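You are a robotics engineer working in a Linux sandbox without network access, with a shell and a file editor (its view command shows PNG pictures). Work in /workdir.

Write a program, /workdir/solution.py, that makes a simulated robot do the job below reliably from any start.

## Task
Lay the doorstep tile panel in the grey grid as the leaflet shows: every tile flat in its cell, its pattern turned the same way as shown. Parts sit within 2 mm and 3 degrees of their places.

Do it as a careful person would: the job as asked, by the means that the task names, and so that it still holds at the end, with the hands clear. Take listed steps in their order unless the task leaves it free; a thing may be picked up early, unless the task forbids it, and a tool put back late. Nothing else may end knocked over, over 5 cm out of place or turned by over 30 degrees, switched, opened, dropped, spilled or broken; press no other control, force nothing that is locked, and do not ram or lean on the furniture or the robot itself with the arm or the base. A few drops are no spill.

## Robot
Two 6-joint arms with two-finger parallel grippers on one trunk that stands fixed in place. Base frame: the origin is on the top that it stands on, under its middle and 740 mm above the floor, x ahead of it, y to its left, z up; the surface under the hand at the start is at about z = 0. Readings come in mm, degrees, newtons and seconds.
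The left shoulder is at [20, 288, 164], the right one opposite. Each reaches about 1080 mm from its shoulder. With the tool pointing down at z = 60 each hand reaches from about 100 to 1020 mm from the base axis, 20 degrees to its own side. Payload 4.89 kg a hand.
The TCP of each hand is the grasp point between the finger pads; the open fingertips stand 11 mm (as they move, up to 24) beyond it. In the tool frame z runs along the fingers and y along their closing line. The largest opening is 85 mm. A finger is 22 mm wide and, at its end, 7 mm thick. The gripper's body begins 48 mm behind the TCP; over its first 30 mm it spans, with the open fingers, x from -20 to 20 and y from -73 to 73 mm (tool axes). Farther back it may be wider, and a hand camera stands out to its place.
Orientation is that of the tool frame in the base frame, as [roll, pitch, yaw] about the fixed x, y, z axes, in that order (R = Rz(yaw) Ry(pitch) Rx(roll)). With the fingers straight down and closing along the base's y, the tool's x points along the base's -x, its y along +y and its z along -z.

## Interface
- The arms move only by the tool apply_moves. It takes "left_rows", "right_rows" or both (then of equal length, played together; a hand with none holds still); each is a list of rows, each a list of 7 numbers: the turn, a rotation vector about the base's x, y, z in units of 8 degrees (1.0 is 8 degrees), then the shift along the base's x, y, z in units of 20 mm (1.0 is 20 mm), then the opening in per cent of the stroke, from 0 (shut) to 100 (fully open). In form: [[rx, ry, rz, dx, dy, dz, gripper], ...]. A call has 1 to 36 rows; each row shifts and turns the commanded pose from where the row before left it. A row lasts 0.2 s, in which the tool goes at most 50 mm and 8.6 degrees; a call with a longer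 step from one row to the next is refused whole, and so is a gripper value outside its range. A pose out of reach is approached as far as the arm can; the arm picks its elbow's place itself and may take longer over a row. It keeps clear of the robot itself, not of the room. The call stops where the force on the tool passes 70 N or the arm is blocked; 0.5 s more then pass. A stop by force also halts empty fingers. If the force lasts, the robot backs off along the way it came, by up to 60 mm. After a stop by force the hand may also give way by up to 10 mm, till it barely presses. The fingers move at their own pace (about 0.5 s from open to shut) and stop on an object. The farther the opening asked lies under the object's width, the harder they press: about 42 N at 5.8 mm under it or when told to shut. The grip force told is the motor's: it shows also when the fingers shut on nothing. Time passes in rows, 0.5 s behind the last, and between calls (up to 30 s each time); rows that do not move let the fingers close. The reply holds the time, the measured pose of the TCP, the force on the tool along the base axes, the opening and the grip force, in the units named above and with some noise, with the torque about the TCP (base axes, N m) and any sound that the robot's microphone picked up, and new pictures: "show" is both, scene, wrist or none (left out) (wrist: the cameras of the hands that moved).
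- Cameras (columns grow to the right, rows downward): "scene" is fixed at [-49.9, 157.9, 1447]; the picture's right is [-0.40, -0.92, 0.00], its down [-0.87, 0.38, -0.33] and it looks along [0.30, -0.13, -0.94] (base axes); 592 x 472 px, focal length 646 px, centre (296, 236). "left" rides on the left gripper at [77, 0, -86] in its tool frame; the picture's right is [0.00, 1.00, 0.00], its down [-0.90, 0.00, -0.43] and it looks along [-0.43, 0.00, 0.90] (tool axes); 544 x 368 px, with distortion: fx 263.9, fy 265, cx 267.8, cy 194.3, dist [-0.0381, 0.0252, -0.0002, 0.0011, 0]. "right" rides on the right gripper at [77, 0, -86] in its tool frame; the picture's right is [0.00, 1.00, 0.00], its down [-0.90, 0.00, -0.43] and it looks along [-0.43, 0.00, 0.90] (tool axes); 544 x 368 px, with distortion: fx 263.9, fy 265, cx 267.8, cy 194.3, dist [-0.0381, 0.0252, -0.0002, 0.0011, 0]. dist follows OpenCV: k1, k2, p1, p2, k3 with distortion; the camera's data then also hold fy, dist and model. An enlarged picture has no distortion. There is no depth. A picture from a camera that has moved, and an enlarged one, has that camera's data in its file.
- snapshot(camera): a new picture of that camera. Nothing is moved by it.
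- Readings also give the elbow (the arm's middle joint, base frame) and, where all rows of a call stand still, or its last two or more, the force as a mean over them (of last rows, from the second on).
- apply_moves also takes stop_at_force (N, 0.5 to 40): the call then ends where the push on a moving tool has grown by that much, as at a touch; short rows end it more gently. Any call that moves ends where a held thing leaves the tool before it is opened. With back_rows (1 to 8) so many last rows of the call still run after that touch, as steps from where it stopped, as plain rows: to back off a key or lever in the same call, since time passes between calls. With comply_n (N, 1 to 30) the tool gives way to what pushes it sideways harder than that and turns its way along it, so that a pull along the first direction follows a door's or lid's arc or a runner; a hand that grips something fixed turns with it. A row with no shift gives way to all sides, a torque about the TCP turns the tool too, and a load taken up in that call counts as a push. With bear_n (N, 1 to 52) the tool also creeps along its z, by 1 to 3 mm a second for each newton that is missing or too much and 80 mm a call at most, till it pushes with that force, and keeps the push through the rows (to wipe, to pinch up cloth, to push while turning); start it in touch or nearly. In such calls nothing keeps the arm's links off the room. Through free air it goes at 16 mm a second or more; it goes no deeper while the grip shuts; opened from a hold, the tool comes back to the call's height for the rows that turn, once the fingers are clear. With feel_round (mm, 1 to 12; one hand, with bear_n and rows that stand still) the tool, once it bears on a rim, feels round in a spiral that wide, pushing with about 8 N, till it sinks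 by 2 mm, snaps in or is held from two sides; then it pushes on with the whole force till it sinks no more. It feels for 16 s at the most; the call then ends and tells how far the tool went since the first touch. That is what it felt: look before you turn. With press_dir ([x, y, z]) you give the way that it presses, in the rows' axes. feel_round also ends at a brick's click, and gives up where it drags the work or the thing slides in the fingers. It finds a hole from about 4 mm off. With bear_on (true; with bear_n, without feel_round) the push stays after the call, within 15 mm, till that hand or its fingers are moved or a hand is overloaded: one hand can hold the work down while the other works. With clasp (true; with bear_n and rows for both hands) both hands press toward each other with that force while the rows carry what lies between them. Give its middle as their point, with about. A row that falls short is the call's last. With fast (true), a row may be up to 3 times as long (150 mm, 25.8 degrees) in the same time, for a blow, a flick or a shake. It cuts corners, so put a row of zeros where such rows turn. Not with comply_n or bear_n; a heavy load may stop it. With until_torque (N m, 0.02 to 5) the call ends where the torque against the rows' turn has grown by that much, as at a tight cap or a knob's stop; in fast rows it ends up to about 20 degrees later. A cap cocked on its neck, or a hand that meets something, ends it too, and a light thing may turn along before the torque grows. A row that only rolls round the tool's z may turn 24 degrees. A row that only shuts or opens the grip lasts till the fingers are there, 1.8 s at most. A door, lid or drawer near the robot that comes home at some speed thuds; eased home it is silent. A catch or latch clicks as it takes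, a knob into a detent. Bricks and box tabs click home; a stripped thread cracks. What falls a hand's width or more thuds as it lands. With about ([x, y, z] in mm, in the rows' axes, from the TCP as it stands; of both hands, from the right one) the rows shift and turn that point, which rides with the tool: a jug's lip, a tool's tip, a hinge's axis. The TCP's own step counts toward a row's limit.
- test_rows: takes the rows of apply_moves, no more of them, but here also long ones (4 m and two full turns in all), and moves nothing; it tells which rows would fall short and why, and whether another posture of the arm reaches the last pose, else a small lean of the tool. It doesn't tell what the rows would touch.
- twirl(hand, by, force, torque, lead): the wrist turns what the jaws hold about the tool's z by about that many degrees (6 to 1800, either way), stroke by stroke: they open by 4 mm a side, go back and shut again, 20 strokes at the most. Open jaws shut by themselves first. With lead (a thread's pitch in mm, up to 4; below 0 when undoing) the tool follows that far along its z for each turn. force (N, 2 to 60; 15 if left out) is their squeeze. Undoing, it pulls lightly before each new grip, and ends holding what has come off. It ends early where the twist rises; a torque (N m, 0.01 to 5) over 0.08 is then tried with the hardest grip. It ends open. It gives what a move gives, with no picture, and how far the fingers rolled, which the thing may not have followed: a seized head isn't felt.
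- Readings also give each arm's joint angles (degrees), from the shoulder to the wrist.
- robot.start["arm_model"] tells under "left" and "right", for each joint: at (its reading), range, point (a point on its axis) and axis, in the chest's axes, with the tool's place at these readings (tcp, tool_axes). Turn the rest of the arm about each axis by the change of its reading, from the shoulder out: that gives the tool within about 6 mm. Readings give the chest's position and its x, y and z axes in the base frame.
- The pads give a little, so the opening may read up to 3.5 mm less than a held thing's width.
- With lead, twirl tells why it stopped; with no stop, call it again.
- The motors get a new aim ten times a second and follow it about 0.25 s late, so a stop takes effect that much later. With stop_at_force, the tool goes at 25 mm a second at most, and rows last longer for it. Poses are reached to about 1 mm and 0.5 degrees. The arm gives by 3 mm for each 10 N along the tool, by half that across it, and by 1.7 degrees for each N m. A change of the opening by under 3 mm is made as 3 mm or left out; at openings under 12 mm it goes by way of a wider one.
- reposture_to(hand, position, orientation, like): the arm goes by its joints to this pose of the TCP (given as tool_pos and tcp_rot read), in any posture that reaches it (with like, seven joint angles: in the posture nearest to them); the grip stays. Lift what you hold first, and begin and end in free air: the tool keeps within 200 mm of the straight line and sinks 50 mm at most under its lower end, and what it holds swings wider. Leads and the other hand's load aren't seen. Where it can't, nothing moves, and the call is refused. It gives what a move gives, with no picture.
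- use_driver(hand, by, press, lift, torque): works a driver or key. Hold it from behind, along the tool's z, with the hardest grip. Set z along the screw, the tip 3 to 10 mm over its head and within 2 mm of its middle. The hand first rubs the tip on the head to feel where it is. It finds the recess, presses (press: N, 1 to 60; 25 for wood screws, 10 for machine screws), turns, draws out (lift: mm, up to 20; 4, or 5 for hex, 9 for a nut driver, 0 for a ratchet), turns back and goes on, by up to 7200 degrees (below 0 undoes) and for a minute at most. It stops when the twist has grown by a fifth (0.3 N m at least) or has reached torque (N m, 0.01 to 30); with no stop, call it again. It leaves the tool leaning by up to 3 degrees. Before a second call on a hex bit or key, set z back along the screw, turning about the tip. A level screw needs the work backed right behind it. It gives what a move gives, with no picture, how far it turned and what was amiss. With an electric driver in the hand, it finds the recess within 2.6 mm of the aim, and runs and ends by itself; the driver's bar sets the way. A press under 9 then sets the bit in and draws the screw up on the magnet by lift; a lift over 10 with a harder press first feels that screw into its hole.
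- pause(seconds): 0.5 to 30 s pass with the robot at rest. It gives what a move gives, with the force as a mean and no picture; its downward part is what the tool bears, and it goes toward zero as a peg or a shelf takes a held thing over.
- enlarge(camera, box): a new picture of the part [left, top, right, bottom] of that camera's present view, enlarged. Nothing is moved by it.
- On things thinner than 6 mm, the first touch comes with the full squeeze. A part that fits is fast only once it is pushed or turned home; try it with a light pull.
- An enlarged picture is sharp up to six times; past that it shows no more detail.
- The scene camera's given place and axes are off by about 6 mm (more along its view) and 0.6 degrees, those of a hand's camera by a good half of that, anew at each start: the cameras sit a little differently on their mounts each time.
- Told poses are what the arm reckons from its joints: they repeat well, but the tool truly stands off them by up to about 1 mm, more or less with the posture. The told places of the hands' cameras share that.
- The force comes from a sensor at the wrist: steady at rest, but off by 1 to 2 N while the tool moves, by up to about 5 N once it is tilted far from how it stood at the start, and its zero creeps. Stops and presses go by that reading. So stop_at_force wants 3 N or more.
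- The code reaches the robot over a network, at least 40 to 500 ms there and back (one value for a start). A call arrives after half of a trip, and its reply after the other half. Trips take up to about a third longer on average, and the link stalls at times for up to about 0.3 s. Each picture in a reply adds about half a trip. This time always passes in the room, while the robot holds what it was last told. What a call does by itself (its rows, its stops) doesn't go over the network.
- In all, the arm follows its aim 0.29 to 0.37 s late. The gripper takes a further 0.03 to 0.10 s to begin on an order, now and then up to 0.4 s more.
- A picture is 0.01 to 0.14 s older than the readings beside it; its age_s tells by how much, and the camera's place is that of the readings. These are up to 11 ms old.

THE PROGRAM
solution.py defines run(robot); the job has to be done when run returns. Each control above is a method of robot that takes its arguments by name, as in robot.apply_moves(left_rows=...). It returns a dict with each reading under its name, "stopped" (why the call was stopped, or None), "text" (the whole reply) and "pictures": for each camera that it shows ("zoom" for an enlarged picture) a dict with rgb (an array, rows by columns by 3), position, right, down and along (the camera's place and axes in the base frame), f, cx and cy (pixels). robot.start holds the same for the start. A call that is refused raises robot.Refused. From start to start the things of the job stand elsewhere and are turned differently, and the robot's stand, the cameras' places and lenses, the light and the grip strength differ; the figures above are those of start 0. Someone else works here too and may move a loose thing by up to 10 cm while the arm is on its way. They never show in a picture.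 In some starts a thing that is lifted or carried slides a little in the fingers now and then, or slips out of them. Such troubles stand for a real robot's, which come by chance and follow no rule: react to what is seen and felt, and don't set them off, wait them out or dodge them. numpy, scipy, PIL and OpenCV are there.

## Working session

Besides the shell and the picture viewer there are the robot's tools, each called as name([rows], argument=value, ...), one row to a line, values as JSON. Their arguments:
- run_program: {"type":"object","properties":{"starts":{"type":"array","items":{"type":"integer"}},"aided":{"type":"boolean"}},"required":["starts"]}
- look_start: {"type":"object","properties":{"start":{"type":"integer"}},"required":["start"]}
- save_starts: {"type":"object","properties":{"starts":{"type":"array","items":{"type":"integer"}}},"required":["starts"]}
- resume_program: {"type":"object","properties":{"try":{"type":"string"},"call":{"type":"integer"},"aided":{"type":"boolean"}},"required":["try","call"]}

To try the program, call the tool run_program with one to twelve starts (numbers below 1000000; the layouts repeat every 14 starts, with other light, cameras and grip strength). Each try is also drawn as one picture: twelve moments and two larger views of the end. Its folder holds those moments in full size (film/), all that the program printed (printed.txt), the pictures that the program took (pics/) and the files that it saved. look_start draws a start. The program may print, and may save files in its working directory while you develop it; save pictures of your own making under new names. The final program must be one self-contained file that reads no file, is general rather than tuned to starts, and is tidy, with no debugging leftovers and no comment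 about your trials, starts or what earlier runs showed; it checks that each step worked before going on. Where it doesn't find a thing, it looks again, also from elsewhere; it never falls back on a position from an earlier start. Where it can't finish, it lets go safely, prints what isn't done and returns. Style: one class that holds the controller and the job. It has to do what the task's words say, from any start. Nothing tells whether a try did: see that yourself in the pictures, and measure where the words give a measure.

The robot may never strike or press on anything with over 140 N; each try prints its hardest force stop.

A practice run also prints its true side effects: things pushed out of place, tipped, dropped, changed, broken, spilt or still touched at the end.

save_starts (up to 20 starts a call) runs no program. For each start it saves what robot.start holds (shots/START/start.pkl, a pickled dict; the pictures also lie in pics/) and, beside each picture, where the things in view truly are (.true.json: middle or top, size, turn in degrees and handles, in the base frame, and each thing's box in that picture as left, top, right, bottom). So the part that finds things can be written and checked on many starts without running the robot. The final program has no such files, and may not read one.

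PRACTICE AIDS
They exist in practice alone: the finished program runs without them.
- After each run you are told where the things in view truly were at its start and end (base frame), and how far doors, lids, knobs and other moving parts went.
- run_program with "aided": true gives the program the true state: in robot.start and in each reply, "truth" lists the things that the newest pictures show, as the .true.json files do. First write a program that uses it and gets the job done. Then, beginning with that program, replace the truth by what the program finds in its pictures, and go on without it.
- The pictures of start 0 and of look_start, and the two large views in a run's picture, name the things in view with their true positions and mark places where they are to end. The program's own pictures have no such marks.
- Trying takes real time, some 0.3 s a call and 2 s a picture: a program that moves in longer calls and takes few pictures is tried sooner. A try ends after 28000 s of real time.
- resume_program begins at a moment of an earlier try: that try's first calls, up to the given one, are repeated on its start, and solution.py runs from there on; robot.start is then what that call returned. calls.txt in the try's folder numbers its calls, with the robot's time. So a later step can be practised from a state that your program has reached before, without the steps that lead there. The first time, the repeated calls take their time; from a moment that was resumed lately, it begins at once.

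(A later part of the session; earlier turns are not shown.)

```bash
cd /workdir/dev; cat b_vision.py
```

```text
# -------------------------------------------------------------------- cameras
def camera_pose(picture):
    camera = np.eye(4)
    axes = np.array([picture["right"], picture["down"], picture["along"]]).T
    camera[:3, :3] = Rotation.from_matrix(axes).as_matrix()
    camera[:3, 3] = picture["position"]
    return camera


def camera_view(picture):
    return SimpleNamespace(
        image=np.asarray(picture["rgb"], np.float32), told=camera_pose(picture),
        focal=np.array([picture["f"], picture.get("fy") or picture["f"]]),
        centre=np.array([picture["cx"], picture["cy"]]) - 0.5,
        dist=np.zeros(5) if picture.get("dist") is None else np.array(picture["dist"]))


def project(camera, view, points):
    """Pixels of the points; those outside the lens's field come out far off the picture."""
    local = (points - camera[:3, 3]) @ camera[:3, :3]
    x, y = np.moveaxis(local[..., :2] / np.maximum(local[..., 2:], 1), -1, 0).clip(-3, 3)
    k1, k2, p1, p2, k3 = view.dist
    r2 = np.minimum(x * x + y * y, 2)
    radial = 1 + r2 * (k1 + r2 * (k2 + r2 * k3))
    bent = [x * radial + 2 * p1 * x * y + p2 * (r2 + 2 * x * x),
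            y * radial + 2 * p2 * x * y + p1 * (r2 + 2 * y * y)]
    return np.stack(bent, -1) * view.focal + view.centre


def sample(view, image, points, outside=0.0):
    """The values of an image of this view at a 2-d array of points."""
    pixels = project(view.camera, view, points).astype(np.float32)
    return cv2.remap(image, pixels, None, cv2.INTER_LINEAR, borderValue=(outside,) * 4)


def level_points(area, height, pixel):
    """A lattice of points, with rows along x, over a rectangle at that height."""
    x, y = np.meshgrid(*(np.arange(low, high, pixel) for low, high in np.transpose(area)))
    return np.dstack([x, y, np.full(x.shape, height)])


def ramp(values, low, high):
    return np.clip((values - low) / (high - low), 0, 1)


def tints(image):
    """Red over green, green over blue and brightness, all as logarithms."""
    red, green, blue = cv2.split(np.log(cv2.GaussianBlur(image, (0, 0), 0.7) + 4))
    return cv2.merge([red - green, green - blue, (red + green + blue) / 3])


def colour_evidence(image, wood):
    """How much each pixel looks like each glaze, judged against the table's wood."""
    tint = tints(image)
    bare = np.linalg.norm(tint[..., :2] - wood[:2], axis=-1) < 0.06
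    if bare.mean() > 0.05:
        wood = np.median(tint[bare], 0)
    warm, yellow, light = cv2.split((tint - wood - GREY_AGAINST_WOOD).astype(np.float32))
    red = ramp(warm, 0.19, 0.30)
    green = ramp(-warm, 0.05, 0.13) * ramp(yellow, -0.08, 0.0)
    blue = ramp(-warm - yellow, 0.12, 0.28) * ramp(-yellow, 0.0, 0.1)
    plain = (1 - red) * (1 - green) * (1 - blue)
    neutral = ramp(np.hypot(warm, yellow), 0.18, 0.09) * plain
    grey = ramp(np.hypot(warm + 0.03, yellow + 0.04), 0.2, 0.12)
    return {"red": red, "green": green, "blue": blue, "grey": grey, "floor": grey,
            "cream": ramp(light, 0.15, 0.35) * ramp(yellow, 0.0, 0.08) * plain,
            "black": neutral * ramp(light, 0.42, 0.27),
            "ground": ramp(np.hypot(warm - 0.12, yellow - 0.22), 0.24, 0.15),
            "white": ramp(light, 0.18, 0.36) * ramp(np.hypot(warm, yellow), 0.22, 0.14)}


@functools.cache
def template(kind, pixel):
    """Weights, one layer per colour and a last one for the rim around the shape."""
    shape = SHAPES[kind]
    size = int((shape.radius + RIM) / pixel) + 1
    points = np.mgrid[-3 * size - 1:3 * size + 2, -3 * size - 1:3 * size + 2].T * pixel / 3
    paint, outside = paint_at(shape.layers, points), -signed_depth(shape.faces, points)
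    layers = [paint == colour for colour in shape.colours] + [(outside > RIM / 3) & (outside < RIM)]
    shares = [0.6 / len(shape.colours)] * len(shape.colours) + [0.4]
    fine = np.dstack([9 * share * layer / layer.sum() for share, layer in zip(shares, layers)])
    return cv2.resize(fine.astype(np.float32), (2 * size + 1,) * 2, interpolation=cv2.INTER_AREA)


def best_matches(kind, maps, pixel):
    """Where a shape fits maps of colour evidence: (score, row, column, yaw) for each peak."""
    shape, weights = SHAPES[kind], template(kind, pixel)
    own = [maps[colour] for colour in shape.colours]
    evidence = cv2.merge(own + [maps["ground"] * (1 - own[0])])
    step = np.clip(np.degrees(2 * pixel / shape.radius), 2, 12)
    yaws = np.linspace(0, shape.period, int(shape.period / step), endpoint=False)
    size = len(weights) // 2
    turned = [cv2.warpAffine(weights, cv2.getRotationMatrix2D((size, size), -yaw, 1), weights.shape[:2])
              for yaw in yaws]
    any_way = np.mean(turned, 0)
    likely = np.ones(own[0].shape, bool)
    for layer, colour in enumerate(own):
        expected = (any_way[..., layer] * weights[..., layer]).sum() / weights[..., layer].max()
        likely &= cv2.filter2D(colour, -1, any_way[..., layer], borderType=cv2.BORDER_CONSTANT) > 0.45 * expected
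    evidence = np.pad(evidence, ((size, size), (size, size), (0, 0)))
    matches = []
    for left, top, width, height, _ in cv2.connectedComponentsWithStats(likely.astype(np.uint8))[2][1:]:
        window = evidence[top:top + height + 2 * size, left:left + width + 2 * size]
        scores = np.array([cv2.matchTemplate(window, weight, cv2.TM_CCORR) for weight in turned])
        best = scores.max(0)
        peaks = (best > 0.7) & (best == cv2.dilate(best, np.ones((int(size * 1.4),) * 2)))
        matches += [(best[row, column], top + row, left + column, yaws[scores[:, row, column].argmax()])
                    for row, column in np.argwhere(peaks)]
    return matches


def outline_matches(kind, image, seen, pixel):
    """Like best_matches, but for a plain tile's edges alone, whatever its colour."""
    shape = SHAPES[kind]
    size = int(shape.radius / pixel) + 2
    light = cv2.GaussianBlur(np.log(image + 8), (0, 0), 0.7)
    slopes = np.stack([cv2.Sobel(light, -1, dx, 1 - dx) / (8 * pixel) for dx in (1, 0)], -1)
    slopes *= cv2.erode(seen.astype(np.uint8), np.ones((5, 5)))[..., None, None]

    @functools.cache
    def steps(facing):
        if facing is None:
            step = np.where(seen, np.linalg.norm(slopes, axis=(2, 3)), 1)
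        else:
            across, along = np.moveaxis(np.linalg.norm(slopes @ pose(yaw=facing)[:2, :2], axis=2), -1, 0)
            step = cv2.dilate((across - 1.5 * along).clip(0), np.ones((3, 3)))
        return np.pad(step / (step + 0.05), size)

    def mean_step(points, facing=None):
        offsets = np.rint(points[:, :2] / pixel).astype(int) + size
        return sum(steps(facing)[y:y + len(seen), x:x + len(seen[0])] for x, y in offsets) / len(points)

    middle = shape.corners.mean(0)
    inner = np.r_[0.3 * (shape.points[::3] - middle), 0.65 * (shape.points[::2] - middle)] + middle
    facings = np.degrees(np.arctan2(shape.normals[:, 1], shape.normals[:, 0])).round()
    yaws, scores = np.arange(0, shape.period, 7.5), []
    for yaw in yaws:
        rim = place(pose(yaw=yaw), shape.points)
        sides = [mean_step(rim[facings == facing], (facing + yaw) % 180) for facing in set(facings)]
        scores.append((np.min(sides, 0) + np.mean(sides, 0)) / 2 - mean_step(place(pose(yaw=yaw), inner)))
    best, turn = np.max(scores, 0), yaws[np.argmax(scores, 0)]
    peaks = (best > 0.3) & (best == cv2.dilate(best, np.ones((int(size * 0.7),) * 2)))
    return [(best[row, column], row, column, turn[row, column]) for row, column in np.argwhere(peaks)]


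def visible(view, points):
    """Which points lie in the picture with nothing in front of them."""
    eye = view.camera[:3, 3]
    pixels = project(view.camera, view, points)
    seen = ((pixels > 2) & (pixels < np.array(view.image.shape[1::-1]) - 3)).all(-1)
    hidden = behind_balls(eye, points[seen], view.blockers)
    for frame, faces in view.solids + [(tile.pose, SHAPES[tile.kind].faces) for tile in view.tiles]:
        hidden |= behind_solid(eye, points[seen], frame, faces)
    seen[seen] = ~hidden
    return seen


def find_edges(view, shape, frame, reach, feet):
    """Looks across each edge mark of a shape at that pose for the step in colour.

    With feet, the lower edges of the walls that face the camera are looked for too.
    """
    eye = place(np.linalg.inv(frame), view.camera[:3, 3])
    normals, leaves = shape.normals, shape.leaves
    outline = signed_depth(shape.faces, shape.points) < 0.1
    marks = shape.points - shape.bevel * normals * outline[:, None]
    if feet:
        wall = outline & (((eye - marks) * normals).sum(1) > 0.2 * eye[2])
        marks = np.r_[marks, shape.points[wall] - (0, 0, shape.faces[-1, 3])]
        normals, leaves = np.r_[normals, normals[wall]], np.r_[leaves, [""] * wall.sum()]
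    seen = visible(view, place(frame, marks[:, None] + normals[:, None] * [[-1.5], [1.5]])).all(1)
    marks, normals, leaves = marks[seen], normals[seen], leaves[seen]
    if not seen.any():
        return None
    tangents = np.cross(normals, (0, 0, 1))
    grain = np.linalg.norm(eye - marks, axis=1).mean() / view.focal[0]
    step, reach = max(grain, GLINT) / 3, max(reach, 1.5 * grain)
    count = int(reach / step) + 9
    across = np.arange(-count, count + 1) * step
    lines = marks[:, None] + across[:, None] * normals[:, None]
    profile = np.mean([sample(view, view.image, place(frame, lines + along * tangents[:, None]))
                       for along in np.linspace(-0.4, 0.4, 5) * shape.spacing], 0)
    slope = 3 * np.linalg.norm(gaussian_filter1d(profile, 2, axis=1, order=1), axis=-1)

    # Of several steps, the right one is that which leaves the colour found farther in. Gloss varies
    # over a tile, so the colour of the whole and that of the neighbourhood both count.
    inner = sample(view, view.image, place(frame, marks - shape.spacing * 0.7 * normals)[None])[0]
    leaving = np.ones_like(slope)
    for colour in set(leaves) - {""}:
        group = leaves == colour
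        nearby = np.linalg.norm(marks[group, None] - marks[group], axis=-1).argsort(1)[:, :7]
        expected = np.stack([np.median(inner[group], 0) + 0 * inner[group], np.median(inner[group][nearby], 1)])
        unlike = np.linalg.norm(np.roll(profile[group], 7, 1) - expected[:, :, None], axis=-1)
        unlike /= 8 + 0.12 * np.linalg.norm(expected, axis=-1, keepdims=True)
        leaving[group] = 1 / (1 + unlike.min(0) ** 2)
    peaks = (slope >= np.roll(slope, 1, 1)) & (slope > np.roll(slope, -1, 1)) & (abs(across) <= reach)
    merit = peaks * slope / (slope + 10) * leaving * np.exp(-0.5 * (across / reach) ** 2)
    index = merit[:, 1:-1].argmax(1) + 1
    before, at, after = (slope[np.arange(len(marks)), index + shift] for shift in (-1, 0, 1))
    offset = across[index] + step * 0.5 * (before - after) / np.minimum(before + after - 2 * at, -1e-6)
    found = (merit.max(1) > 0.03) & (at > 2.5)
    points = marks + np.where(found, offset, 0)[:, None] * normals
    pixels = project(view.camera, view, place(frame, points))
    along = project(view.camera, view, place(frame, points + tangents)) - pixels
    return SimpleNamespace(
        view=view, marks=marks, pixels=pixels, found=found, grain=grain,
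        weight=found * at / (at + 5) * np.where(leaves == "", 0.5, 1),
        across=along[:, ::-1] * (1, -1) / np.linalg.norm(along, axis=1)[:, None] * grain)


def fit_shape(views, shape, start, spread, reaches, feet=False, mount_spread=(), hints=None):
    """The pose near start at which a shape's edges fit the pictures best.

    The spreads say how far each coordinate may be off. With mount_spread the views' camera
    is corrected as well, and hints say where each view shows the shape before that.
    The support is the share of the top's edges in view that fit.
    """
    spreads = np.r_[spread, mount_spread]
    values = np.zeros(len(spreads))
    cameras = {id(view): view.camera for view in views}

    def misses(values):
        frame, mount = start @ pose(*values[:6]), pose(*values[6:])
        return np.concatenate([
            ((project(cameras[id(edge.view)] @ mount, edge.view, place(frame, edge.marks))
              - edge.pixels) * edge.across).sum(1) for edge in edges])

    def costs(values):
        miss = misses(values)
        return np.r_[weights * miss / np.hypot(1, miss / outlying) / 0.15, values / spreads]

    for reach in reaches:
        frames = hints or [start @ pose(*values[:6])] * len(views)
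        edges = [find_edges(view, shape, frame, reach, feet) for view, frame in zip(views, frames)]
        edges = [edge for edge in edges if edge]
        if not edges:
            return SimpleNamespace(pose=start, mount=np.eye(4), support=0.0, shown=0.0)
        weights = np.concatenate([edge.weight for edge in edges])
        outlying, hints = 20 if hints else max(reach / 2.5, 0.7), None
        values = least_squares(costs, values, x_scale=spreads.clip(max=1), max_nfev=12).x
        for view in views:
            view.camera = cameras[id(view)] @ pose(*values[6:])
    tolerance = np.concatenate([edge.found * (0.3 + 0.5 * max(edge.grain, GLINT)) for edge in edges])
    top = np.concatenate([edge.marks[:, 2] >= 0 for edge in edges])
    return SimpleNamespace(
        pose=start @ pose(*values[:6]), mount=pose(*values[6:]),
        support=(abs(misses(values)) < tolerance)[top].sum() / max(top.sum(), 1),
        shown=max((edge.marks[:, 2] >= 0).sum() for edge in edges) / len(shape.points))
```

```bash
cd /workdir/dev; cat d_see.py
```

```text
    # ------------------------------------------------------------ finding
    def evidence(self, view):
        if view.hand not in self.wood:
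            table = level_points(WORK_AREA, 0, 10)
            self.wood[view.hand] = np.median(sample(view, tints(view.image), table)[visible(view, table)], 0)
        return colour_evidence(view.image, self.wood[view.hand])

    def off_grid(self, points):
        """How far points lie outside the grid and its lugs."""
        points = place(np.linalg.inv(self.site), points)
        return -np.maximum(signed_depth(GRID.faces, points), signed_depth(GRID_LUGS, points))

    def relief(self, points, margin, without=None):
        """The height of the highest thing that lies within a margin of each point."""
        heights = RIB_TOP * (self.off_grid(points) < margin)
        for tile in self.loose + self.laid:
            if tile is not without:
                heights = np.maximum(heights, tile.pose[2, 3] * (depth_in(tile, points) > -margin))
        return heights

    def forget(self, tile):
        self.loose = [other for other in self.loose if other is not tile]

    def scan(self, view, kinds, height, area=WORK_AREA, pixel=2.0):
        """Sightings, the best first, of these kinds of things with tops about at that height."""
        points = level_points(area, height, pixel)
        eye = view.camera[:3, 3]
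        seen = np.linalg.norm(points[..., :2] - eye[:2], axis=-1) < 1.5 * (eye[2] - height)
        seen &= ((points[..., :2] >= WORK_AREA[0]) & (points[..., :2] <= WORK_AREA[1])).all(-1)
        seen[seen] = visible(SimpleNamespace(**{**vars(view), "tiles": []}), points[seen])
        if not seen.any():
            return []
        maps = {colour: sample(view, image, points) * seen for colour, image in self.evidence(view).items()}
        if self.site is not None:
            on_grid = self.off_grid(points) < 4
            maps["black"] *= ~on_grid | (height > TABLE_TILE_TOP)
            maps["ground"] = np.where(on_grid, seen, maps["ground"])
        matches = []
        for kind in kinds:
            if kind == "triangle" and height > TABLE_TILE_TOP:  # its gloss can look as grey as the grid
                found = outline_matches(kind, sample(view, view.image, points), seen, pixel)
            else:
                found = best_matches(kind, maps, pixel)
            matches += [(kind, *match) for match in found]
        matches.sort(key=lambda match: -match[1])
        return [tile_at(kind, pose(*points[row, column], yaw)) for kind, _, row, column, yaw in matches]

    def best_fit(self, view, kind, guesses, spread):
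        """The best fit of a tile's edges from these guesses."""
        if kind == "triangle":  # its dark walls can make it look shifted or turned
            back = guesses[0][:3, 3] - view.camera[:3, 3]
            shifts = np.eye(4), pose(*back[:2] / back[2] * -4)
            turns = [pose(0, -4.3) @ pose(yaw=yaw) @ pose(0, 4.3) for yaw in (0, 135, -135)]
            guesses = [shift @ guess @ turn for turn in turns for shift in shifts for guess in guesses]
        fits = []
        for guess in guesses:
            fits.append(fit_shape([view], SHAPES[kind], guess, spread, (5, 3.5, 2.5, 1.5, 1), feet=True))
            if fits[-1].support > 0.92 and fits[-1].shown > 0.5:
                break
        return max(fits, key=lambda fit: fit.support * (fit.shown > 0.5), default=None)

    def triangulate(self, view, kind, guesses):
        """The pose of a tile that lies anyhow, from this view and one from a little aside; or None."""
        first = self.best_fit(view, kind, guesses, ANYHOW)
        across = view.tool[:2, 1] * np.clip(distance(view.camera, first.pose) / 3, 50, 90)
        if first.support < 0.7 or first.shown < 0.5 \
                or not any(self.go(view.hand, pose(*side * across, 5) @ view.tool) for side in (1, -1)):
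            return None
        other = self.look_closely(view.hand, kind, first.pose, 30)
        second = self.best_fit(other, kind, [first.pose, *guesses], ANYHOW)
        second = nearest_turn(second.pose, first.pose, SHAPES[kind].period)
        fit = fit_shape([view, other], SHAPES[kind], first.pose, ANYHOW, (2, 2, 1.5, 1),
                        feet=True, hints=[first.pose, second])
        return fit.pose if fit.support > 0.75 else None

    def impossible(self, tile):
        """Whether a tile would sink into the table, the grid or a tile that is more surely there."""
        rim = SHAPES[tile.kind].points
        under = place(tile.pose, np.r_[rim, rim / 2] - (0, 0, THICKNESS))
        floor = CELL_FLOOR * (self.off_grid(under) < -4)
        coloured = [other for other in self.loose if other.kind != "triangle"]
        for other in self.laid + coloured * (tile.kind == "triangle"):
            floor = np.maximum(floor, other.pose[2, 3] * (depth_in(other, under) > 3))
        return (floor - under[:, 2]).max() > 4.5

    def is_laid(self, view, tile):
        """Whether what the view shows is just one of the laid tiles."""
        return any(alike(seen_at(other.pose[2, 3], view, tile), other, 6, 12) for other in self.laid)

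    def examine(self, hand, guess):
        """Measures the tile that should lie there and notes it; gives None if none is seen."""
        kind, shape, frame = guess.kind, SHAPES[guess.kind], None
        self.forget(guess)
        view = self.look_closely(hand, kind, guess.pose, 25)
        sightings = self.scan(view, [kind], guess.pose[2, 3], around(guess.pose, shape.radius + 45), 1.2)
        starts = [tile.pose for tile in sightings if distance(tile.pose, guess.pose) < shape.radius + 10]
        starts = starts[:2] + [guess.pose]
        if on_table(guess):
            fit = self.best_fit(view, kind, starts, ON_TABLE)
            if fit.support > 0.8 and fit.shown > 0.5:
                frame = fit.pose
        if frame is None and self.last_seen is not None:
            frame = self.triangulate(view, kind, starts)
        if frame is None:
            return None
        tile = tile_at(kind, nearest_turn(frame, guess.pose, shape.period))
        if on_table(tile):
            tile = seen_at(THICKNESS, view, tile)
        if self.impossible(tile) or self.is_laid(view, tile):
            return None
        self.loose = [other for other in self.loose if not collide(tile, other)] + [tile]
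        return tile

    def remeasure(self, tile):
        """Measures a tile once more, from nearby and from any side."""
        self.last_seen = tile.pose[:3, 3]
        for hand in sorted(self.grid, key=lambda hand: -SIDE[hand] * self.last_seen[1]):
            if self.peer(hand, self.last_seen, 170, SHAPES[tile.kind].radius, 0.25):
                self.examine(hand, tile)
                return

    def survey(self, hand, spot, reach, kinds, chance=0.0):
        """Looks around a spot and examines each new thing that looks like one of these tiles."""
        if not self.peer(hand, (*spot[:2], 0), reach, 0.44 * reach, chance):
            return
        view = self.look(hand)
        sightings = self.scan(view, kinds, THICKNESS)
        if self.last_seen is not None:  # a tile may have come to lie on something
            area = around(pose(*spot[:2]), 0.5 * reach)
            sightings += self.scan(view, kinds, RIB_TOP + THICKNESS, area, reach / 220)
        for sighting in sightings:
            known = self.is_laid(view, sighting) or any(alike(sighting, tile, 15, 20) for tile in self.loose)
            if not known and self.missing(sighting.kind) > -2:
                self.examine(hand, sighting)

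    def missing(self, kind):
        """How many tiles of a kind are neither laid nor known to lie somewhere."""
        return sum(other == kind for other, _ in PANEL) - sum(tile.kind == kind for tile in self.loose + self.laid)

    def search(self, kinds):
        """Looks for missing tiles, first where one was last seen, then everywhere."""
        tours = [((x, side * y), 450) for x, y in SURVEY_SPOTS for side in (1, -1)]
        if self.last_seen is not None:
            near = [(self.last_seen, reach) for reach in (240, 300, 240, 300)]
            tours = near + tours + [(self.site[:3, 3], 280)] * 3
        for number, (spot, reach) in enumerate(tours):
            kinds = [kind for kind in kinds if self.missing(kind) > 0]
            if not kinds:
                break
            hands = sorted(self.grid, key=lambda hand: -SIDE[hand] * spot[1])
            either = reach < 450 and abs(spot[1]) < 250
            self.survey(hands[number % len(hands) if either else 0], spot, reach, kinds, 0.25 * (number > 0))

    def find_leaflet(self, view):
        """Locates the leaflet's lower edge by its white margin against the wood around it."""
        across, up = LEAFLET_WIDTH / 2 - 4, np.linspace(10, 200, 12)
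        margin = np.r_[[(4, y, 0) for y in np.linspace(-across, across, 24)],
                       [(x, side * across, 0) for x in up for side in (1, -1)]]
        outward = np.r_[[(-1, 0, 0)] * 24, [(0, side, 0) for _ in up for side in (1, -1)]]
        lean = pose(pitch=LEAFLET_LEAN - 90)
        marks = place(lean, [margin, margin + 12 * outward])
        white = cv2.GaussianBlur(self.evidence(view)["white"], (0, 0), 1)

        def best_of(xs, ys, yaws):
            shifts, found = np.array(list(itertools.product(xs, ys, [0]))), []
            for yaw in yaws:
                inside, outside = shifts[:, None] + place(pose(yaw=yaw), marks)[:, None]
                score = (sample(view, white, inside) - sample(view, white, outside, 1.0)).clip(0).mean(1)
                found.append((score.max(), *shifts[score.argmax(), :2], yaw))
            return max(found)

        _, x, y, yaw = best_of(np.arange(380, 720, 5), np.arange(-300, 300, 7), np.arange(-16, 17, 2))
        score, x, y, yaw = best_of(x + np.arange(-8, 9), y + np.arange(-12, 13), yaw + np.arange(-2, 2.1, 0.5))
        if score > 0.6:
            self.leaflet = pose(x, y, 0, yaw) @ lean
        return score > 0.6

    def apparent_grid(self, view, area):
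        """Where a camera that isn't calibrated yet shows the grid (maybe too high or low), or None."""
        guesses = (sighting.pose @ pose(x, y, 3) for rise in (0, 8, -8, 14, -14)
                   for sighting in self.scan(view, ["grid"], RIB_TOP - 3 + rise, area, 3.5)[:1]
                   for x, y in itertools.product((0, 6, -6), repeat=2))
        fit = self.best_fit(view, "grid", guesses, UNCALIBRATED)
        return fit.pose if fit and fit.support > CALIBRATION_SUPPORT and fit.shown > 0.5 else None

    def find_grid(self, hand, spot):
        if self.peer(hand, (*spot, 0), 450, 200):
            if (found := self.apparent_grid(self.look(hand), WORK_AREA)) is not None:
                self.site = pose(*found[:2, 3], RIB_TOP, coordinates(found)[3])
        return self.site is not None

    def calibrate(self, hand, reach):
        """Measures the grid, and how the camera sits on the hand, from several sides."""
        views, hints = [], []
        self.park(OTHER[hand])
        for yaw, lean in ((0, 0), (90, 10), (0, 30), (-90, 10), (45, -10), (-45, -10), (135, 20)):
            tool = self.aimed(hand, self.site[:3, 3], reach, SIDE[hand] * yaw, lean)
            if len(views) < 4 and self.go(hand, tool):
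                view = self.look(hand)
                if (found := self.apparent_grid(view, around(self.site, 200))) is not None:
                    views.append(view)
                    hints.append(nearest_turn(found, self.site, GRID.period))
        if len(views) < 3:
            return False
        rough = fit_shape(views, GRID, self.site, (20, 20, 2, 3, 0.1, 0.1), (1.5, 3, 2, 1.5),
                          mount_spread=MOUNT_SPREAD, hints=hints)
        crest = self.feel_frame(hand, rough.pose) if rough.support > CALIBRATION_SUPPORT else None
        if crest is None:
            return False
        fine = fit_shape(views, GRID, raised(rough.pose, crest - rough.pose[2, 3]),
                         (2, 2, 0.01, 1, 0.05, 0.05), (2, 1.2, 1), mount_spread=MOUNT_SPREAD)
        if fine.support > CALIBRATION_SUPPORT:
            self.site = self.grid[hand] = fine.pose
            self.mount_error[hand] = rough.mount @ fine.mount
        return fine.support > CALIBRATION_SUPPORT

    def feel_frame(self, hand, grid):
        """The height of the grid's frame, felt with the fingertips on one of its long bars."""
        for side, yaw in itertools.product((1, -1), (90, -90)):
            touch = grid @ tool_pose(0, side * 83, finger_reach(STROKE), yaw)
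            if self.clearance(hand, touch, STROKE)[0] > 0 and self.go(hand, raised(touch, 25)):
                height = self.touch_down(hand, touch)
                self.slide(hand, raised(self.tool(hand), 40))
                if height is not None and abs(height - grid[2, 3]) < 4:
                    return height
        return None

    def sight_grid(self, hand):
        """The grid as seen from here, which is free of the errors of arm and camera mount."""
        view, held = self.look(hand), self.held[hand]
        if held is not None:
            view.tiles.append(tile_at(held.kind, view.tool @ held.in_hand))
        fit = fit_shape([view], panel_shape(self.laid), self.grid[hand], GRID_NEARBY, (3, 2, 1.2, 1))
        return fit.pose if fit.support > 0.6 else self.grid[hand]
```

```bash
cd /workdir/dev; cat c_robot.py; cat tail.py; cat x5.py; cat build.sh
```

```text
class TileLayer:
    """Drives both arms and lays the panel."""

    def __init__(self, robot):
        self.robot, self.reading = robot, robot.start
        model, chest = robot.start["arm_model"], np.array(robot.start["chest position"])
        axes = np.array(robot.start["chest axes"])
        self.base = {hand: chest + model[hand]["point"][0] @ axes for hand in SIDE}
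        self.joint_range = {hand: np.delete(model[hand]["range"], 2, 0) for hand in SIDE}
        self.lens = {hand: camera_view(robot.start["pictures"][hand]) for hand in SIDE}
        self.nominal_mount = {hand: np.linalg.inv(self.tool(hand)) @ self.lens[hand].told for hand in SIDE}
        self.mount_error = {hand: np.eye(4) for hand in SIDE}
        self.opening = {hand: STROKE for hand in SIDE}
        self.held = {hand: None for hand in SIDE}
        self.wood, self.grid = {}, {}  # as each hand's camera sees them
        self.leaflet = self.site = self.last_seen = None
        self.loose, self.laid = [], []
        self.shunned = []  # ways of holding a tile that didn't get it into the present cell
        self.random = np.random.default_rng(0)

    # ---------------------------------------------------------- arm model
    def tool(self, hand):
        roll, pitch, yaw = self.reading[hand + "_tcp_rot"]
        return pose(*self.reading[hand + "_tool_pos"], yaw, pitch, roll)

    def width(self, hand):
        return min(self.reading[hand + "_grip_width"], STROKE)

    def posture(self, hand, poses, opening=STROKE):
        """Joint angles and wrapping balls of an arm (elbow up) for each tool pose."""
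        side, base = SIDE[hand], self.base[hand]
        poses = np.asarray(poses).reshape(-1, 4, 4)
        up = np.array([0.0, 0.0, 1.0])
        along = poses[:, :3, 2]
        centre = poses[:, :3, 3] - WRIST_TO_TCP * along - base
        radius = np.hypot(centre[:, 0], centre[:, 1])
        swing = np.arctan2(centre[:, 1], centre[:, 0]) + side * np.arcsin(
            np.minimum(WRIST_OFFSET / radius, 1))
        ahead = np.stack([np.cos(swing), np.sin(swing), 0 * swing], -1)
        inward = -side * np.cross(up, ahead)
        link = -side * np.cross(along, inward)
        link /= np.linalg.norm(link, axis=-1, keepdims=True)
        wrist = centre - WRIST_LINK * link
        out, high = (wrist * ahead).sum(-1), wrist[:, 2]
        bend = (out ** 2 + high ** 2 - UPPER_ARM ** 2 - FOREARM ** 2) / (2 * UPPER_ARM * FOREARM)
        elbow = np.arccos(np.clip(bend, -1, 1))
        shoulder = np.arctan2(out, high) - np.arctan2(
            FOREARM * np.sin(elbow), UPPER_ARM + FOREARM * np.cos(elbow))
        joints = np.degrees(np.stack([
            -side * swing, shoulder, elbow,
            shoulder + elbow + np.arctan2(link[:, 2], (link * ahead).sum(-1)),
            np.arccos(np.clip((along * inward).sum(-1), -1, 1)),
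            -side * np.arctan2((link * poses[:, :3, 1]).sum(-1), -(link * poses[:, :3, 0]).sum(-1)),
        ], -1))
        low, top = self.joint_range[hand].T
        angles_left = np.c_[joints - low - 3, top - 3 - joints, joints[:, 2] - 14, 70 - abs(joints[:, 4] - 90)]
        slack = np.minimum(3 * angles_left.min(1), radius - WRIST_OFFSET - 15)

        def chain(start, end, count, size):
            points = np.stack([start + t * (end - start) for t in np.linspace(0, 1, count)], 1)
            return np.concatenate([base + points, np.full((len(poses), count, 1), size)], -1)

        knee = UPPER_ARM * (np.sin(shoulder)[:, None] * ahead + np.cos(shoulder)[:, None] * up)
        wrist_root = wrist - (WRIST_OFFSET - FOREARM_OFFSET) * inward
        arm = SimpleNamespace(
            joints=joints, slack=np.where(slack > -9, slack, -np.inf),
            shoulder=chain(40 * inward, 158 * inward, 4, 61),
            upper=chain(UPPER_ARM_OFFSET * inward, UPPER_ARM_OFFSET * inward + knee, 11, 52),
            elbow=chain(knee + 20 * inward, knee + 147 * inward, 4, 58),
            forearm=chain(knee + FOREARM_OFFSET * inward, wrist_root - 20 * inward, 10, 43),
            wrist=np.concatenate([chain(wrist_root, wrist - 35 * inward, 3, 42),
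                                  chain(wrist - 10 * link, wrist + 62 * link, 3, 42)], 1),
            hand=carried(poses, hand_balls(opening)))
        arm.links = np.concatenate([arm.shoulder, arm.upper, arm.elbow, arm.forearm, arm.wrist], 1)
        return arm

    def pedestal(self, hand):
        x, y, _ = self.base[hand]
        rings = [(5, 76), (45, 78), (75, 76), (105, 70), (140, 62), (180, 61)]
        return np.array([(x, y, z, radius) for z, radius in rings])

    def arm_balls(self, hand, tool):
        arm = self.posture(hand, tool)
        return np.concatenate([self.pedestal(hand), arm.links[0], arm.hand[0]])

    def boxes(self):
        """The post's bar, and the leaflet with its stand (or wherever they might be)."""
        bar = pose(*POST_BAR_CENTRE), POST_BAR_HALF
        if self.leaflet is None:
            return [bar, (pose(600, 0, 140), (200, 500, 140))]
        middle = self.leaflet @ pose(LEAFLET_LENGTH / 2, 0, -85)
        return [bar, (middle, (LEAFLET_LENGTH / 2 + 3, LEAFLET_WIDTH / 2, 85))]

    def clearance(self, hand, poses, opening, other_tool=None):
        """For each pose, the room to spare beyond the safety margins (below 0: unsafe)."""
        arm = self.posture(hand, poses, opening)
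        end = np.concatenate([arm.wrist, arm.hand], 1)
        moving = np.concatenate([arm.links, arm.hand], 1)
        other = OTHER[hand]
        other_arm = self.arm_balls(other, self.tool(other) if other_tool is None else other_tool)
        gaps = [ball_gaps(end, self.pedestal(hand)) - 21, ball_gaps(end, arm.shoulder) - 16,
                ball_gaps(end, arm.upper) - 42, ball_gaps(arm.hand, arm.forearm) - 24,
                ball_gaps(moving, other_arm) - 42]
        if self.held[hand] is not None:
            load = carried(np.asarray(poses).reshape(-1, 4, 4), self.held[hand].balls)
            gaps.append(ball_gaps(load, self.pedestal(hand)))
            moving = np.concatenate([moving, load], 1)
        gaps += [ball_gaps(moving, POST_BALLS) - 8, ball_gaps(arm.links, POST_BALLS) - 30]
        gaps += [box_gaps(moving, box, half) - 8 for box, half in self.boxes()]
        if self.leaflet is not None:
            gaps.append(self.leaflet[0, 3] + 210 - (moving[..., 0] + moving[..., 3]).max(1))
        over_table = (end[..., 2] - end[..., 3])[:, 10:].min(1) - 14
        return np.min([*gaps, arm.slack, np.where(over_table > 0, np.inf, over_table)], 0)

    # ------------------------------------------------------------- motion
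    def rows(self, hand, poses):
        grip, rows = 100 * self.opening[hand] / STROKE, []
        for last, target in zip([self.tool(hand), *poses], poses):
            shift = target[:3, 3] - last[:3, 3]
            rows.append([*turn_between(last, target) / ROW_TURN, *shift / ROW_SHIFT, grip])
        return np.array(rows).tolist()

    def play(self, hand, poses, rest=2, **options):
        """Runs through the poses and rests for some rows; tells whether nothing stopped it."""
        rows = self.rows(hand, [*poses] + [poses[-1]] * rest)
        for first in range(0, len(rows), MAX_ROWS):
            options[hand + "_rows"] = rows[first:first + MAX_ROWS]
            self.reading = self.robot.apply_moves(**options)
            if self.reading["stopped"]:
                return False
        return True

    def slide(self, hand, goal, step=25.0, **options):
        return self.play(hand, straight(self.tool(hand), goal, step), **options)

    def set_opening(self, hand, opening):
        self.opening[hand] = float(np.clip(opening, 0, STROKE))
        self.play(hand, [self.tool(hand)])

    def unwound(self, hand, tool):
        """The tool's coordinates, with the yaw counted as the wrist is wound."""
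        values = coordinates(tool @ FINGERS_DOWN)
        joints = self.posture(hand, tool).joints[0]
        wound = SIDE[hand] * (joints[5] - joints[0])
        values[3] = wound + wrap(values[3] - wound)
        return values

    def detours(self, hand, start, goal):
        """Ways from start to goal as lists of coordinates, the plainest first. A load stays level."""
        side, leaning = SIDE[hand], self.held[hand] is not None
        hubs = [(330, 120), (330, 330), (220, 150), (400, 500)]
        for lift in (0, 60, 150, HIGH):
            height = min(max(start[2], goal[2]) + lift, max(start[2], goal[2], HIGH))
            ends = [np.r_[stop[:2], height, stop[3:]] for stop in (start, goal)]
            for chosen in [[]] + [[hub] for hub in hubs] + list(itertools.permutations(hubs, 2)):
                turns = np.linspace(start[3:], goal[3:], len(chosen) + 2)[1:] * (1, leaning, leaning)
                vias = [np.r_[x, side * y, height, turn] for (x, y), turn in zip(chosen, turns)]
                yield [start, *vias, goal]
                yield [start, ends[0], *vias, ends[1], goal]
        spread = np.array([120, 120, 0, 50, 15, 0])
        for _ in range(300):
            vias = [end + spread * self.random.normal(size=6) for end in (start, goal)]
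            for via in vias:
                via[2] += self.random.uniform(0, 200)
            yield [start, *vias, goal]

    def underside(self, hand, tool):
        """The height of the lowest corner of the fingertips and of the tile between them."""
        held, height = self.held[hand], fingertip_height(tool, self.width(hand))
        if held is None:
            return height
        return min(height, place(tool @ held.in_hand @ pose(z=-THICKNESS), SHAPES[held.kind].corners)[:, 2].min())

    def route(self, hand, goal):
        """Poses that lead safely to the goal, or None."""
        opening = max(self.opening[hand], self.width(hand))
        allowed = min(0, self.clearance(hand, self.tool(hand), opening)[0] - 1)
        if self.clearance(hand, goal, opening)[0] < allowed:
            return None
        step, refusals = 45 if self.held[hand] is None else 30, 0
        floor = min(self.underside(hand, self.tool(hand)), self.underside(hand, goal), 3 * THICKNESS) - 1
        for stops in self.detours(hand, self.unwound(hand, self.tool(hand)), self.unwound(hand, goal)):
            path = []
            for start, end in zip(stops, stops[1:]):
                change = end - start
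                turn = np.hypot(abs(change[3]) + abs(change[5]), change[4])
                count = max(np.linalg.norm(change[:3]) / step, turn / ROW_TURN)
                path += list(np.linspace(start, end, int(np.ceil(count)) + 1)[1:])
            poses = np.array([tool_pose(*values) for values in path] or [goal])
            winding = np.diff(self.posture(hand, [self.tool(hand), *poses]).joints[:, 5])
            if abs(winding).max() < 90 and self.clearance(hand, poses, opening).min() >= allowed \
                    and all(self.underside(hand, tool) > floor for tool in poses):
                if self.in_reach(hand, poses):
                    return poses
                refusals += 1
                if refusals == 4:
                    break
        return None

    def in_reach(self, hand, poses):
        """Whether the robot's own guard lets the tool through these poses."""
        poses = poses[::-1][::len(poses) // MAX_ROWS + 1][::-1]
        try:
            reply = self.robot.test_rows(**{hand + "_rows": self.rows(hand, poses)})
        except self.robot.Refused:
            return False
        return "fall short" not in reply["text"]

    def go(self, hand, goal):
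        """Moves along a safe route; tells whether the tool arrived."""
        poses = self.route(hand, goal)
        if poses is None:
            return False
        self.play(hand, poses)
        return close(self.tool(hand), goal, 4, 2)

    def parking(self, hand):
        side = SIDE[hand]
        return tool_pose(*self.base[hand][:2] + (380, side * 190), HIGH, side * 45)

    def parked(self, hand):
        return close(self.tool(hand), self.parking(hand), 10, 5)

    def by_turn(self, hand, tools):
        """The tool poses in the order of how little the wrist has to turn."""
        here = self.unwound(hand, self.tool(hand))[3]
        return sorted(tools, key=lambda tool: abs(self.unwound(hand, tool)[3] - here))

    def park(self, hand):
        return self.parked(hand) or self.go(hand, self.parking(hand))

    def rise(self, hand):
        tool = self.tool(hand)
        self.slide(hand, raised(tool, max(HIGH - tool[2, 3], 0)))

    # ------------------------------------------------------------ cameras
    def furnish(self, view, hand, tool):
        """Tells a view where its camera stands and what may be in its way."""
        width, other = self.width(hand), OTHER[hand]
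        arm = self.posture(hand, tool, width)
        view.hand, view.tool, view.camera = hand, tool, view.told @ self.mount_error[hand]
        view.blockers = np.concatenate([arm.links[0], arm.hand[0, 4:11], self.pedestal(hand), POST_BALLS,
                                        self.arm_balls(other, self.tool(other))])
        fingers = [(tool @ pose(0, side * (width / 2 + 7), finger_reach(width) - 25), (12.5, 8, 26))
                   for side in (1, -1)]
        boxes = fingers + self.boxes()[:2 if self.leaflet is not None else 1]
        view.solids = [(box, box_faces(half)) for box, half in boxes]
        view.tiles = [tile_at(tile.kind, raised(tile.pose, -1.5)) for tile in self.laid]
        return view

    def look(self, hand, box=None):
        if box is None:
            reply = self.robot.snapshot(camera=hand)
        else:
            reply = self.robot.enlarge(camera=hand, box=[float(side) for side in box])
        return self.furnish(camera_view(*reply["pictures"].values()), hand, self.tool(hand))

    def aimed(self, hand, target, reach, yaw, lean):
        """The tool pose that shows the target above the fingers, from that far."""
        tool = tool_pose(0, 0, 0, yaw, lean)
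        tool[:3, 3] = target - place(tool @ self.nominal_mount[hand], (0, -0.12 * reach, reach))
        return tool

    def look_closely(self, hand, kind, frame, margin):
        """An enlarged picture of the place where a tile should be."""
        view = self.imagined(hand, self.tool(hand))
        corners = np.r_[SHAPES[kind].corners, SHAPES[kind].corners - (0, 0, THICKNESS)]
        pixels = project(view.camera, view, place(frame, corners))
        size = np.array(view.image.shape[1::-1])
        border = margin * view.focal[0] / distance(view.camera, frame)
        half = ((np.ptp(pixels, axis=0) / 2 + border) / size).max() * size
        if half[0] > 0.4 * size[0]:
            return self.look(hand)
        middle = np.clip((pixels.min(0) + pixels.max(0)) / 2, half, size - half)
        return self.look(hand, [*np.floor(middle - half).clip(0), *np.floor(middle + half)])

    def imagined(self, hand, tool):
        """The view that the camera would have with the tool at that pose."""
        view = SimpleNamespace(**{**vars(self.lens[hand]), "told": tool @ self.nominal_mount[hand]})
        return self.furnish(view, hand, tool)

    def peer(self, hand, target, reach, radius, chance=0.0):
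        """Moves the camera to where it sees most around the target; tells whether it could."""
        spots = np.r_[disc(*target[:2], radius)[::2], disc(*target[:2], radius / 2)[::2]]
        spots = np.c_[spots, np.full(len(spots), target[2])]
        here, options = self.unwound(hand, self.tool(hand)), []
        self.park(OTHER[hand])
        for yaw, lean in itertools.product(range(0, 360, 30), (-10, 5, 20)):
            tool = self.aimed(hand, np.asarray(target, float), reach, yaw, lean)
            if self.clearance(hand, tool, self.opening[hand])[0] > 0:
                share = visible(self.imagined(hand, tool), spots).mean()
                effort = abs(self.unwound(hand, tool)[3] - here[3]) / 4000 + abs(lean - 15) / 1000
                options.append((share - effort + chance * self.random.random(), tool))
        options.sort(key=lambda option: -option[0])
        return any(self.go(hand, tool) for _, tool in options[:6])

# ======================= development tail =======================
import pickle as _pk, time as _tm, traceback as _tb
np.set_printoptions(precision=2,suppress=True,linewidth=200)
_LOG=open('log.txt','w');_FITS=[];_T=[None];_depth=[0];_N=[0]
def _say(*a):
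    print('%4d %6.1f'%(_N[0],_T[0].reading['time_s']),' '*_depth[0],*a,file=_LOG,flush=True)
def _fmt(x):
    if isinstance(x,np.ndarray) and x.shape==(4,4):
        return str(coordinates(x@FINGERS_DOWN if x[2,2]<0 else x))
    if isinstance(x,SimpleNamespace):
        if hasattr(x,'image'): return 'view'
        return '{'+' '.join(f'{k}={_fmt(v)}' for k,v in vars(x).items() if k not in('balls','mount'))+'}'
    if isinstance(x,(float,np.floating)): return '%.2f'%x
    if isinstance(x,np.ndarray) and x.size>8: return str(x[-1])
    if isinstance(x,(list,tuple)): return '['+', '.join(_fmt(v) for v in x[:4])+']'
    if callable(x): return ''
    return str(x)
def _wrap(name):
    f=getattr(TileLayer,name,None)
    if f is None: return
    def g(self,*a,**k):
        _say(name,*[_fmt(x) for x in a]);_depth[0]+=1;t=_tm.time()
        try: r=f(self,*a,**k)
        finally: _depth[0]-=1
        h=[x for x in a if isinstance(x,str) and x in SIDE] or [x.hand for x in a if hasattr(x,'hand')]
        _say('=',name,_fmt(r),*([_fmt(self.tool(h[0])),'w',self.width(h[0]),self.reading[h[0]+'_force']] if h else []),'(%.0fs)'%(_tm.time()-t))
        return r
    setattr(TileLayer,name,g)
for _n in 'prepare calibrate find_leaflet find_grid feel_frame survey lay pick examine touch_down settle measure_held insert bed_in press_home mend rub stage drag remeasure let_go put_down check_panel sight_grid'.split(): _wrap(_n)
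_route=TileLayer.route
def _route2(self,hand,goal):
    r=_route(self,hand,goal)
    if r is not None:
        u=[self.underside(hand,p) for p in [self.tool(hand),*r]]
        if self.held[hand] is not None or min(u)<30:_say('ROUTE',self.held[hand] and self.held[hand].kind,len(r),'from %.0f min %.0f max %.0f to %.0f'%(u[0],min(u),max(u),u[-1]))
    return r
TileLayer.route=_route2
_go=TileLayer.go
def _go2(self,hand,goal):
    r=_go(self,hand,goal)
    if not r:_say('GO FAILED',hand,_fmt(goal),_fmt(self.tool(hand)),self.reading['stopped'],self.clearance(hand,goal,self.opening[hand]))
    return r
TileLayer.go=_go2
_fit=fit_shape
def fit_shape(views,shape,start,spread,*a,**k):
    r=_fit(views,shape,start,spread,*a,**k);kind=([n for n in SHAPES if SHAPES[n] is shape]+['grid'])[0]
    _say('fit',kind,'#%d'%len(_FITS),'sup %.2f shown %.2f'%(r.support,r.shown),_fmt(r.pose),'d',coordinates(np.linalg.inv(start)@r.pose))
    _FITS.append(([v.n for v in views],kind,start,r.pose,r.support,[v.camera for v in views]));return r
_VIEWS=[];_look=TileLayer.look
def _look2(self,hand,box=None):
    v=_look(self,hand,box);v.n=len(_VIEWS);_VIEWS.append(SimpleNamespace(**{**vars(v),'image':cv2.imencode('.png',v.image.astype(np.uint8))[1],'tiles':v.tiles,'truth':self.robot.last.get('truth')}));_say('look v%d'%v.n);return v
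TileLayer.look=_look2
class _W:
    def __init__(s,r): s.r=r;s.start=r.start;s.Refused=r.Refused;s.last={}
    def __getattr__(s,n):
        def g(**k):
            r=getattr(s.r,n)(**k);_N[0]+=1;s.last=r
            if n=='test_rows' and 'fall short' in r['text']:_say('TEST',r['text'][:200])
            if n=='apply_moves' and r['stopped'] and ('stop_at_force' not in k or 'changed by as much' not in r['stopped']):_say('STOP',r['stopped'][:200])
            return r
        return g
def run(robot):
    t=TileLayer(_W(robot));_T[0]=t
    try: _main(t)
    except Exception: _say(_tb.format_exc());raise
    finally:
        _pk.dump((_VIEWS,_FITS,{k:v for k,v in vars(t).items() if k!='robot'}),open('out.pkl','wb'))
def _main(t):
    t.run();_say('TRUTH',[(x['name'][:7],x['centre'],x['yaw']) for x in t.robot.last.get('truth') or []])
_rng=np.random.default_rng(int(_tm.time()*1000)%100000+__import__('os').getpid())
def _main(t):
    t0=_tm.time()
    t.prepare();kind,cell=PANEL[0];n=0;res=[]
    for step in range(90):
        if _tm.time()-t0>1500:break
        cell=PANEL[_rng.integers(4)][1]
        tile,plan=t.choose(kind,cell,[])
        if tile is None:break
        if plan is None:
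            t.forget(tile);continue
        p=t.pick(tile,cell,plan)
        if not p:
            if t.loose and not on_table(tile): t.loose=[x for x in t.loose if x.kind!=kind or distance(x.pose,tile.pose)>15]
            continue
        hand=p.hand;held=t.held[hand]
        if not p.direct:
            t.stage(hand,cell);continue
        tool=raised(t.by_turn(hand,t.seat_poses(hand,kind,cell,held.in_hand))[0],carry_height(kind)-CELL_FLOOR)
        P=t.route(hand,tool)
        if P is None:
            t.stage(hand,cell);continue
        n+=1;slow=n%2
        fine=np.concatenate([straight(a,b,5) for a,b in zip([t.tool(hand),*P],P)])
        near=[i for i in range(len(fine)) if t.off_grid(fine[i][:3,3])<12]
        target=fine[int(_rng.choice(near))]
        if slow:
            P=np.concatenate([straight(a,b,10.1) for a,b in zip([t.tool(hand),*P],P)])
        k=int(np.argmin([distance(x,target) for x in P]));w=SHAPES[kind].width
        P=[*P]+[P[-1]]*2;rel=P[k]@held.in_hand
        if k>24:
            if not t.play(hand,P[:k-20]):
                t.let_go(hand);continue
            P=P[k-20:];k=20
        rows=t.rows(hand,P[:k+3])
        for r in rows[max(k-1,0):]: r[6]=100*(w+4)/85
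        t.reading=t.robot.apply_moves(**{hand+'_rows':rows})
        t.set_opening(hand,w-10);t.held[hand]=None;t.slide(hand,raised(t.tool(hand),60))
        t.last_seen=rel[:3,3];t.peer(hand,(*rel[:2,3],0),240,60)
        T=[x for x in t.robot.snapshot(camera=hand).get('truth') or [] if 'triangle' in x['name'] and np.hypot(*(rel[:2,3]-x['centre'][:2]))<60 and x['centre'] not in res]
        if not T:
            _say('RESULT',slow,'unseen');continue
        x=min(T,key=lambda x:np.hypot(*(rel[:2,3]-x['centre'][:2])));z=x['centre'][2]
        F=pose(*x['centre'][:2],z+6,x['yaw'])@pose(9,9,0,-45)
        _say('RESULT',slow,'z',z,'moved',round(float(np.hypot(*(F-rel)[:2,3]))),'turn',round(wrap(coordinates(F)[3]-coordinates(rel)[3])),'edge',round(float(t.off_grid(rel[:3,3]))),x['centre'])
        found=t.examine(hand,tile_at(kind,F)) if z<22 else None
        _say('FOUND',_fmt(found))
        if found is None: res.append(x['centre'])
cd /workdir/dev; cat a_head.py b_vision.py c_robot.py d_see.py e_job.py > /tmp/main.py
if [ "$1" = final ]; then cp /tmp/main.py ../solution.py; else cat /tmp/main.py tail.py $1 > ../solution.py; fi
python3 -m py_compile ../solution.py; rm -rf ../__pycache__
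```

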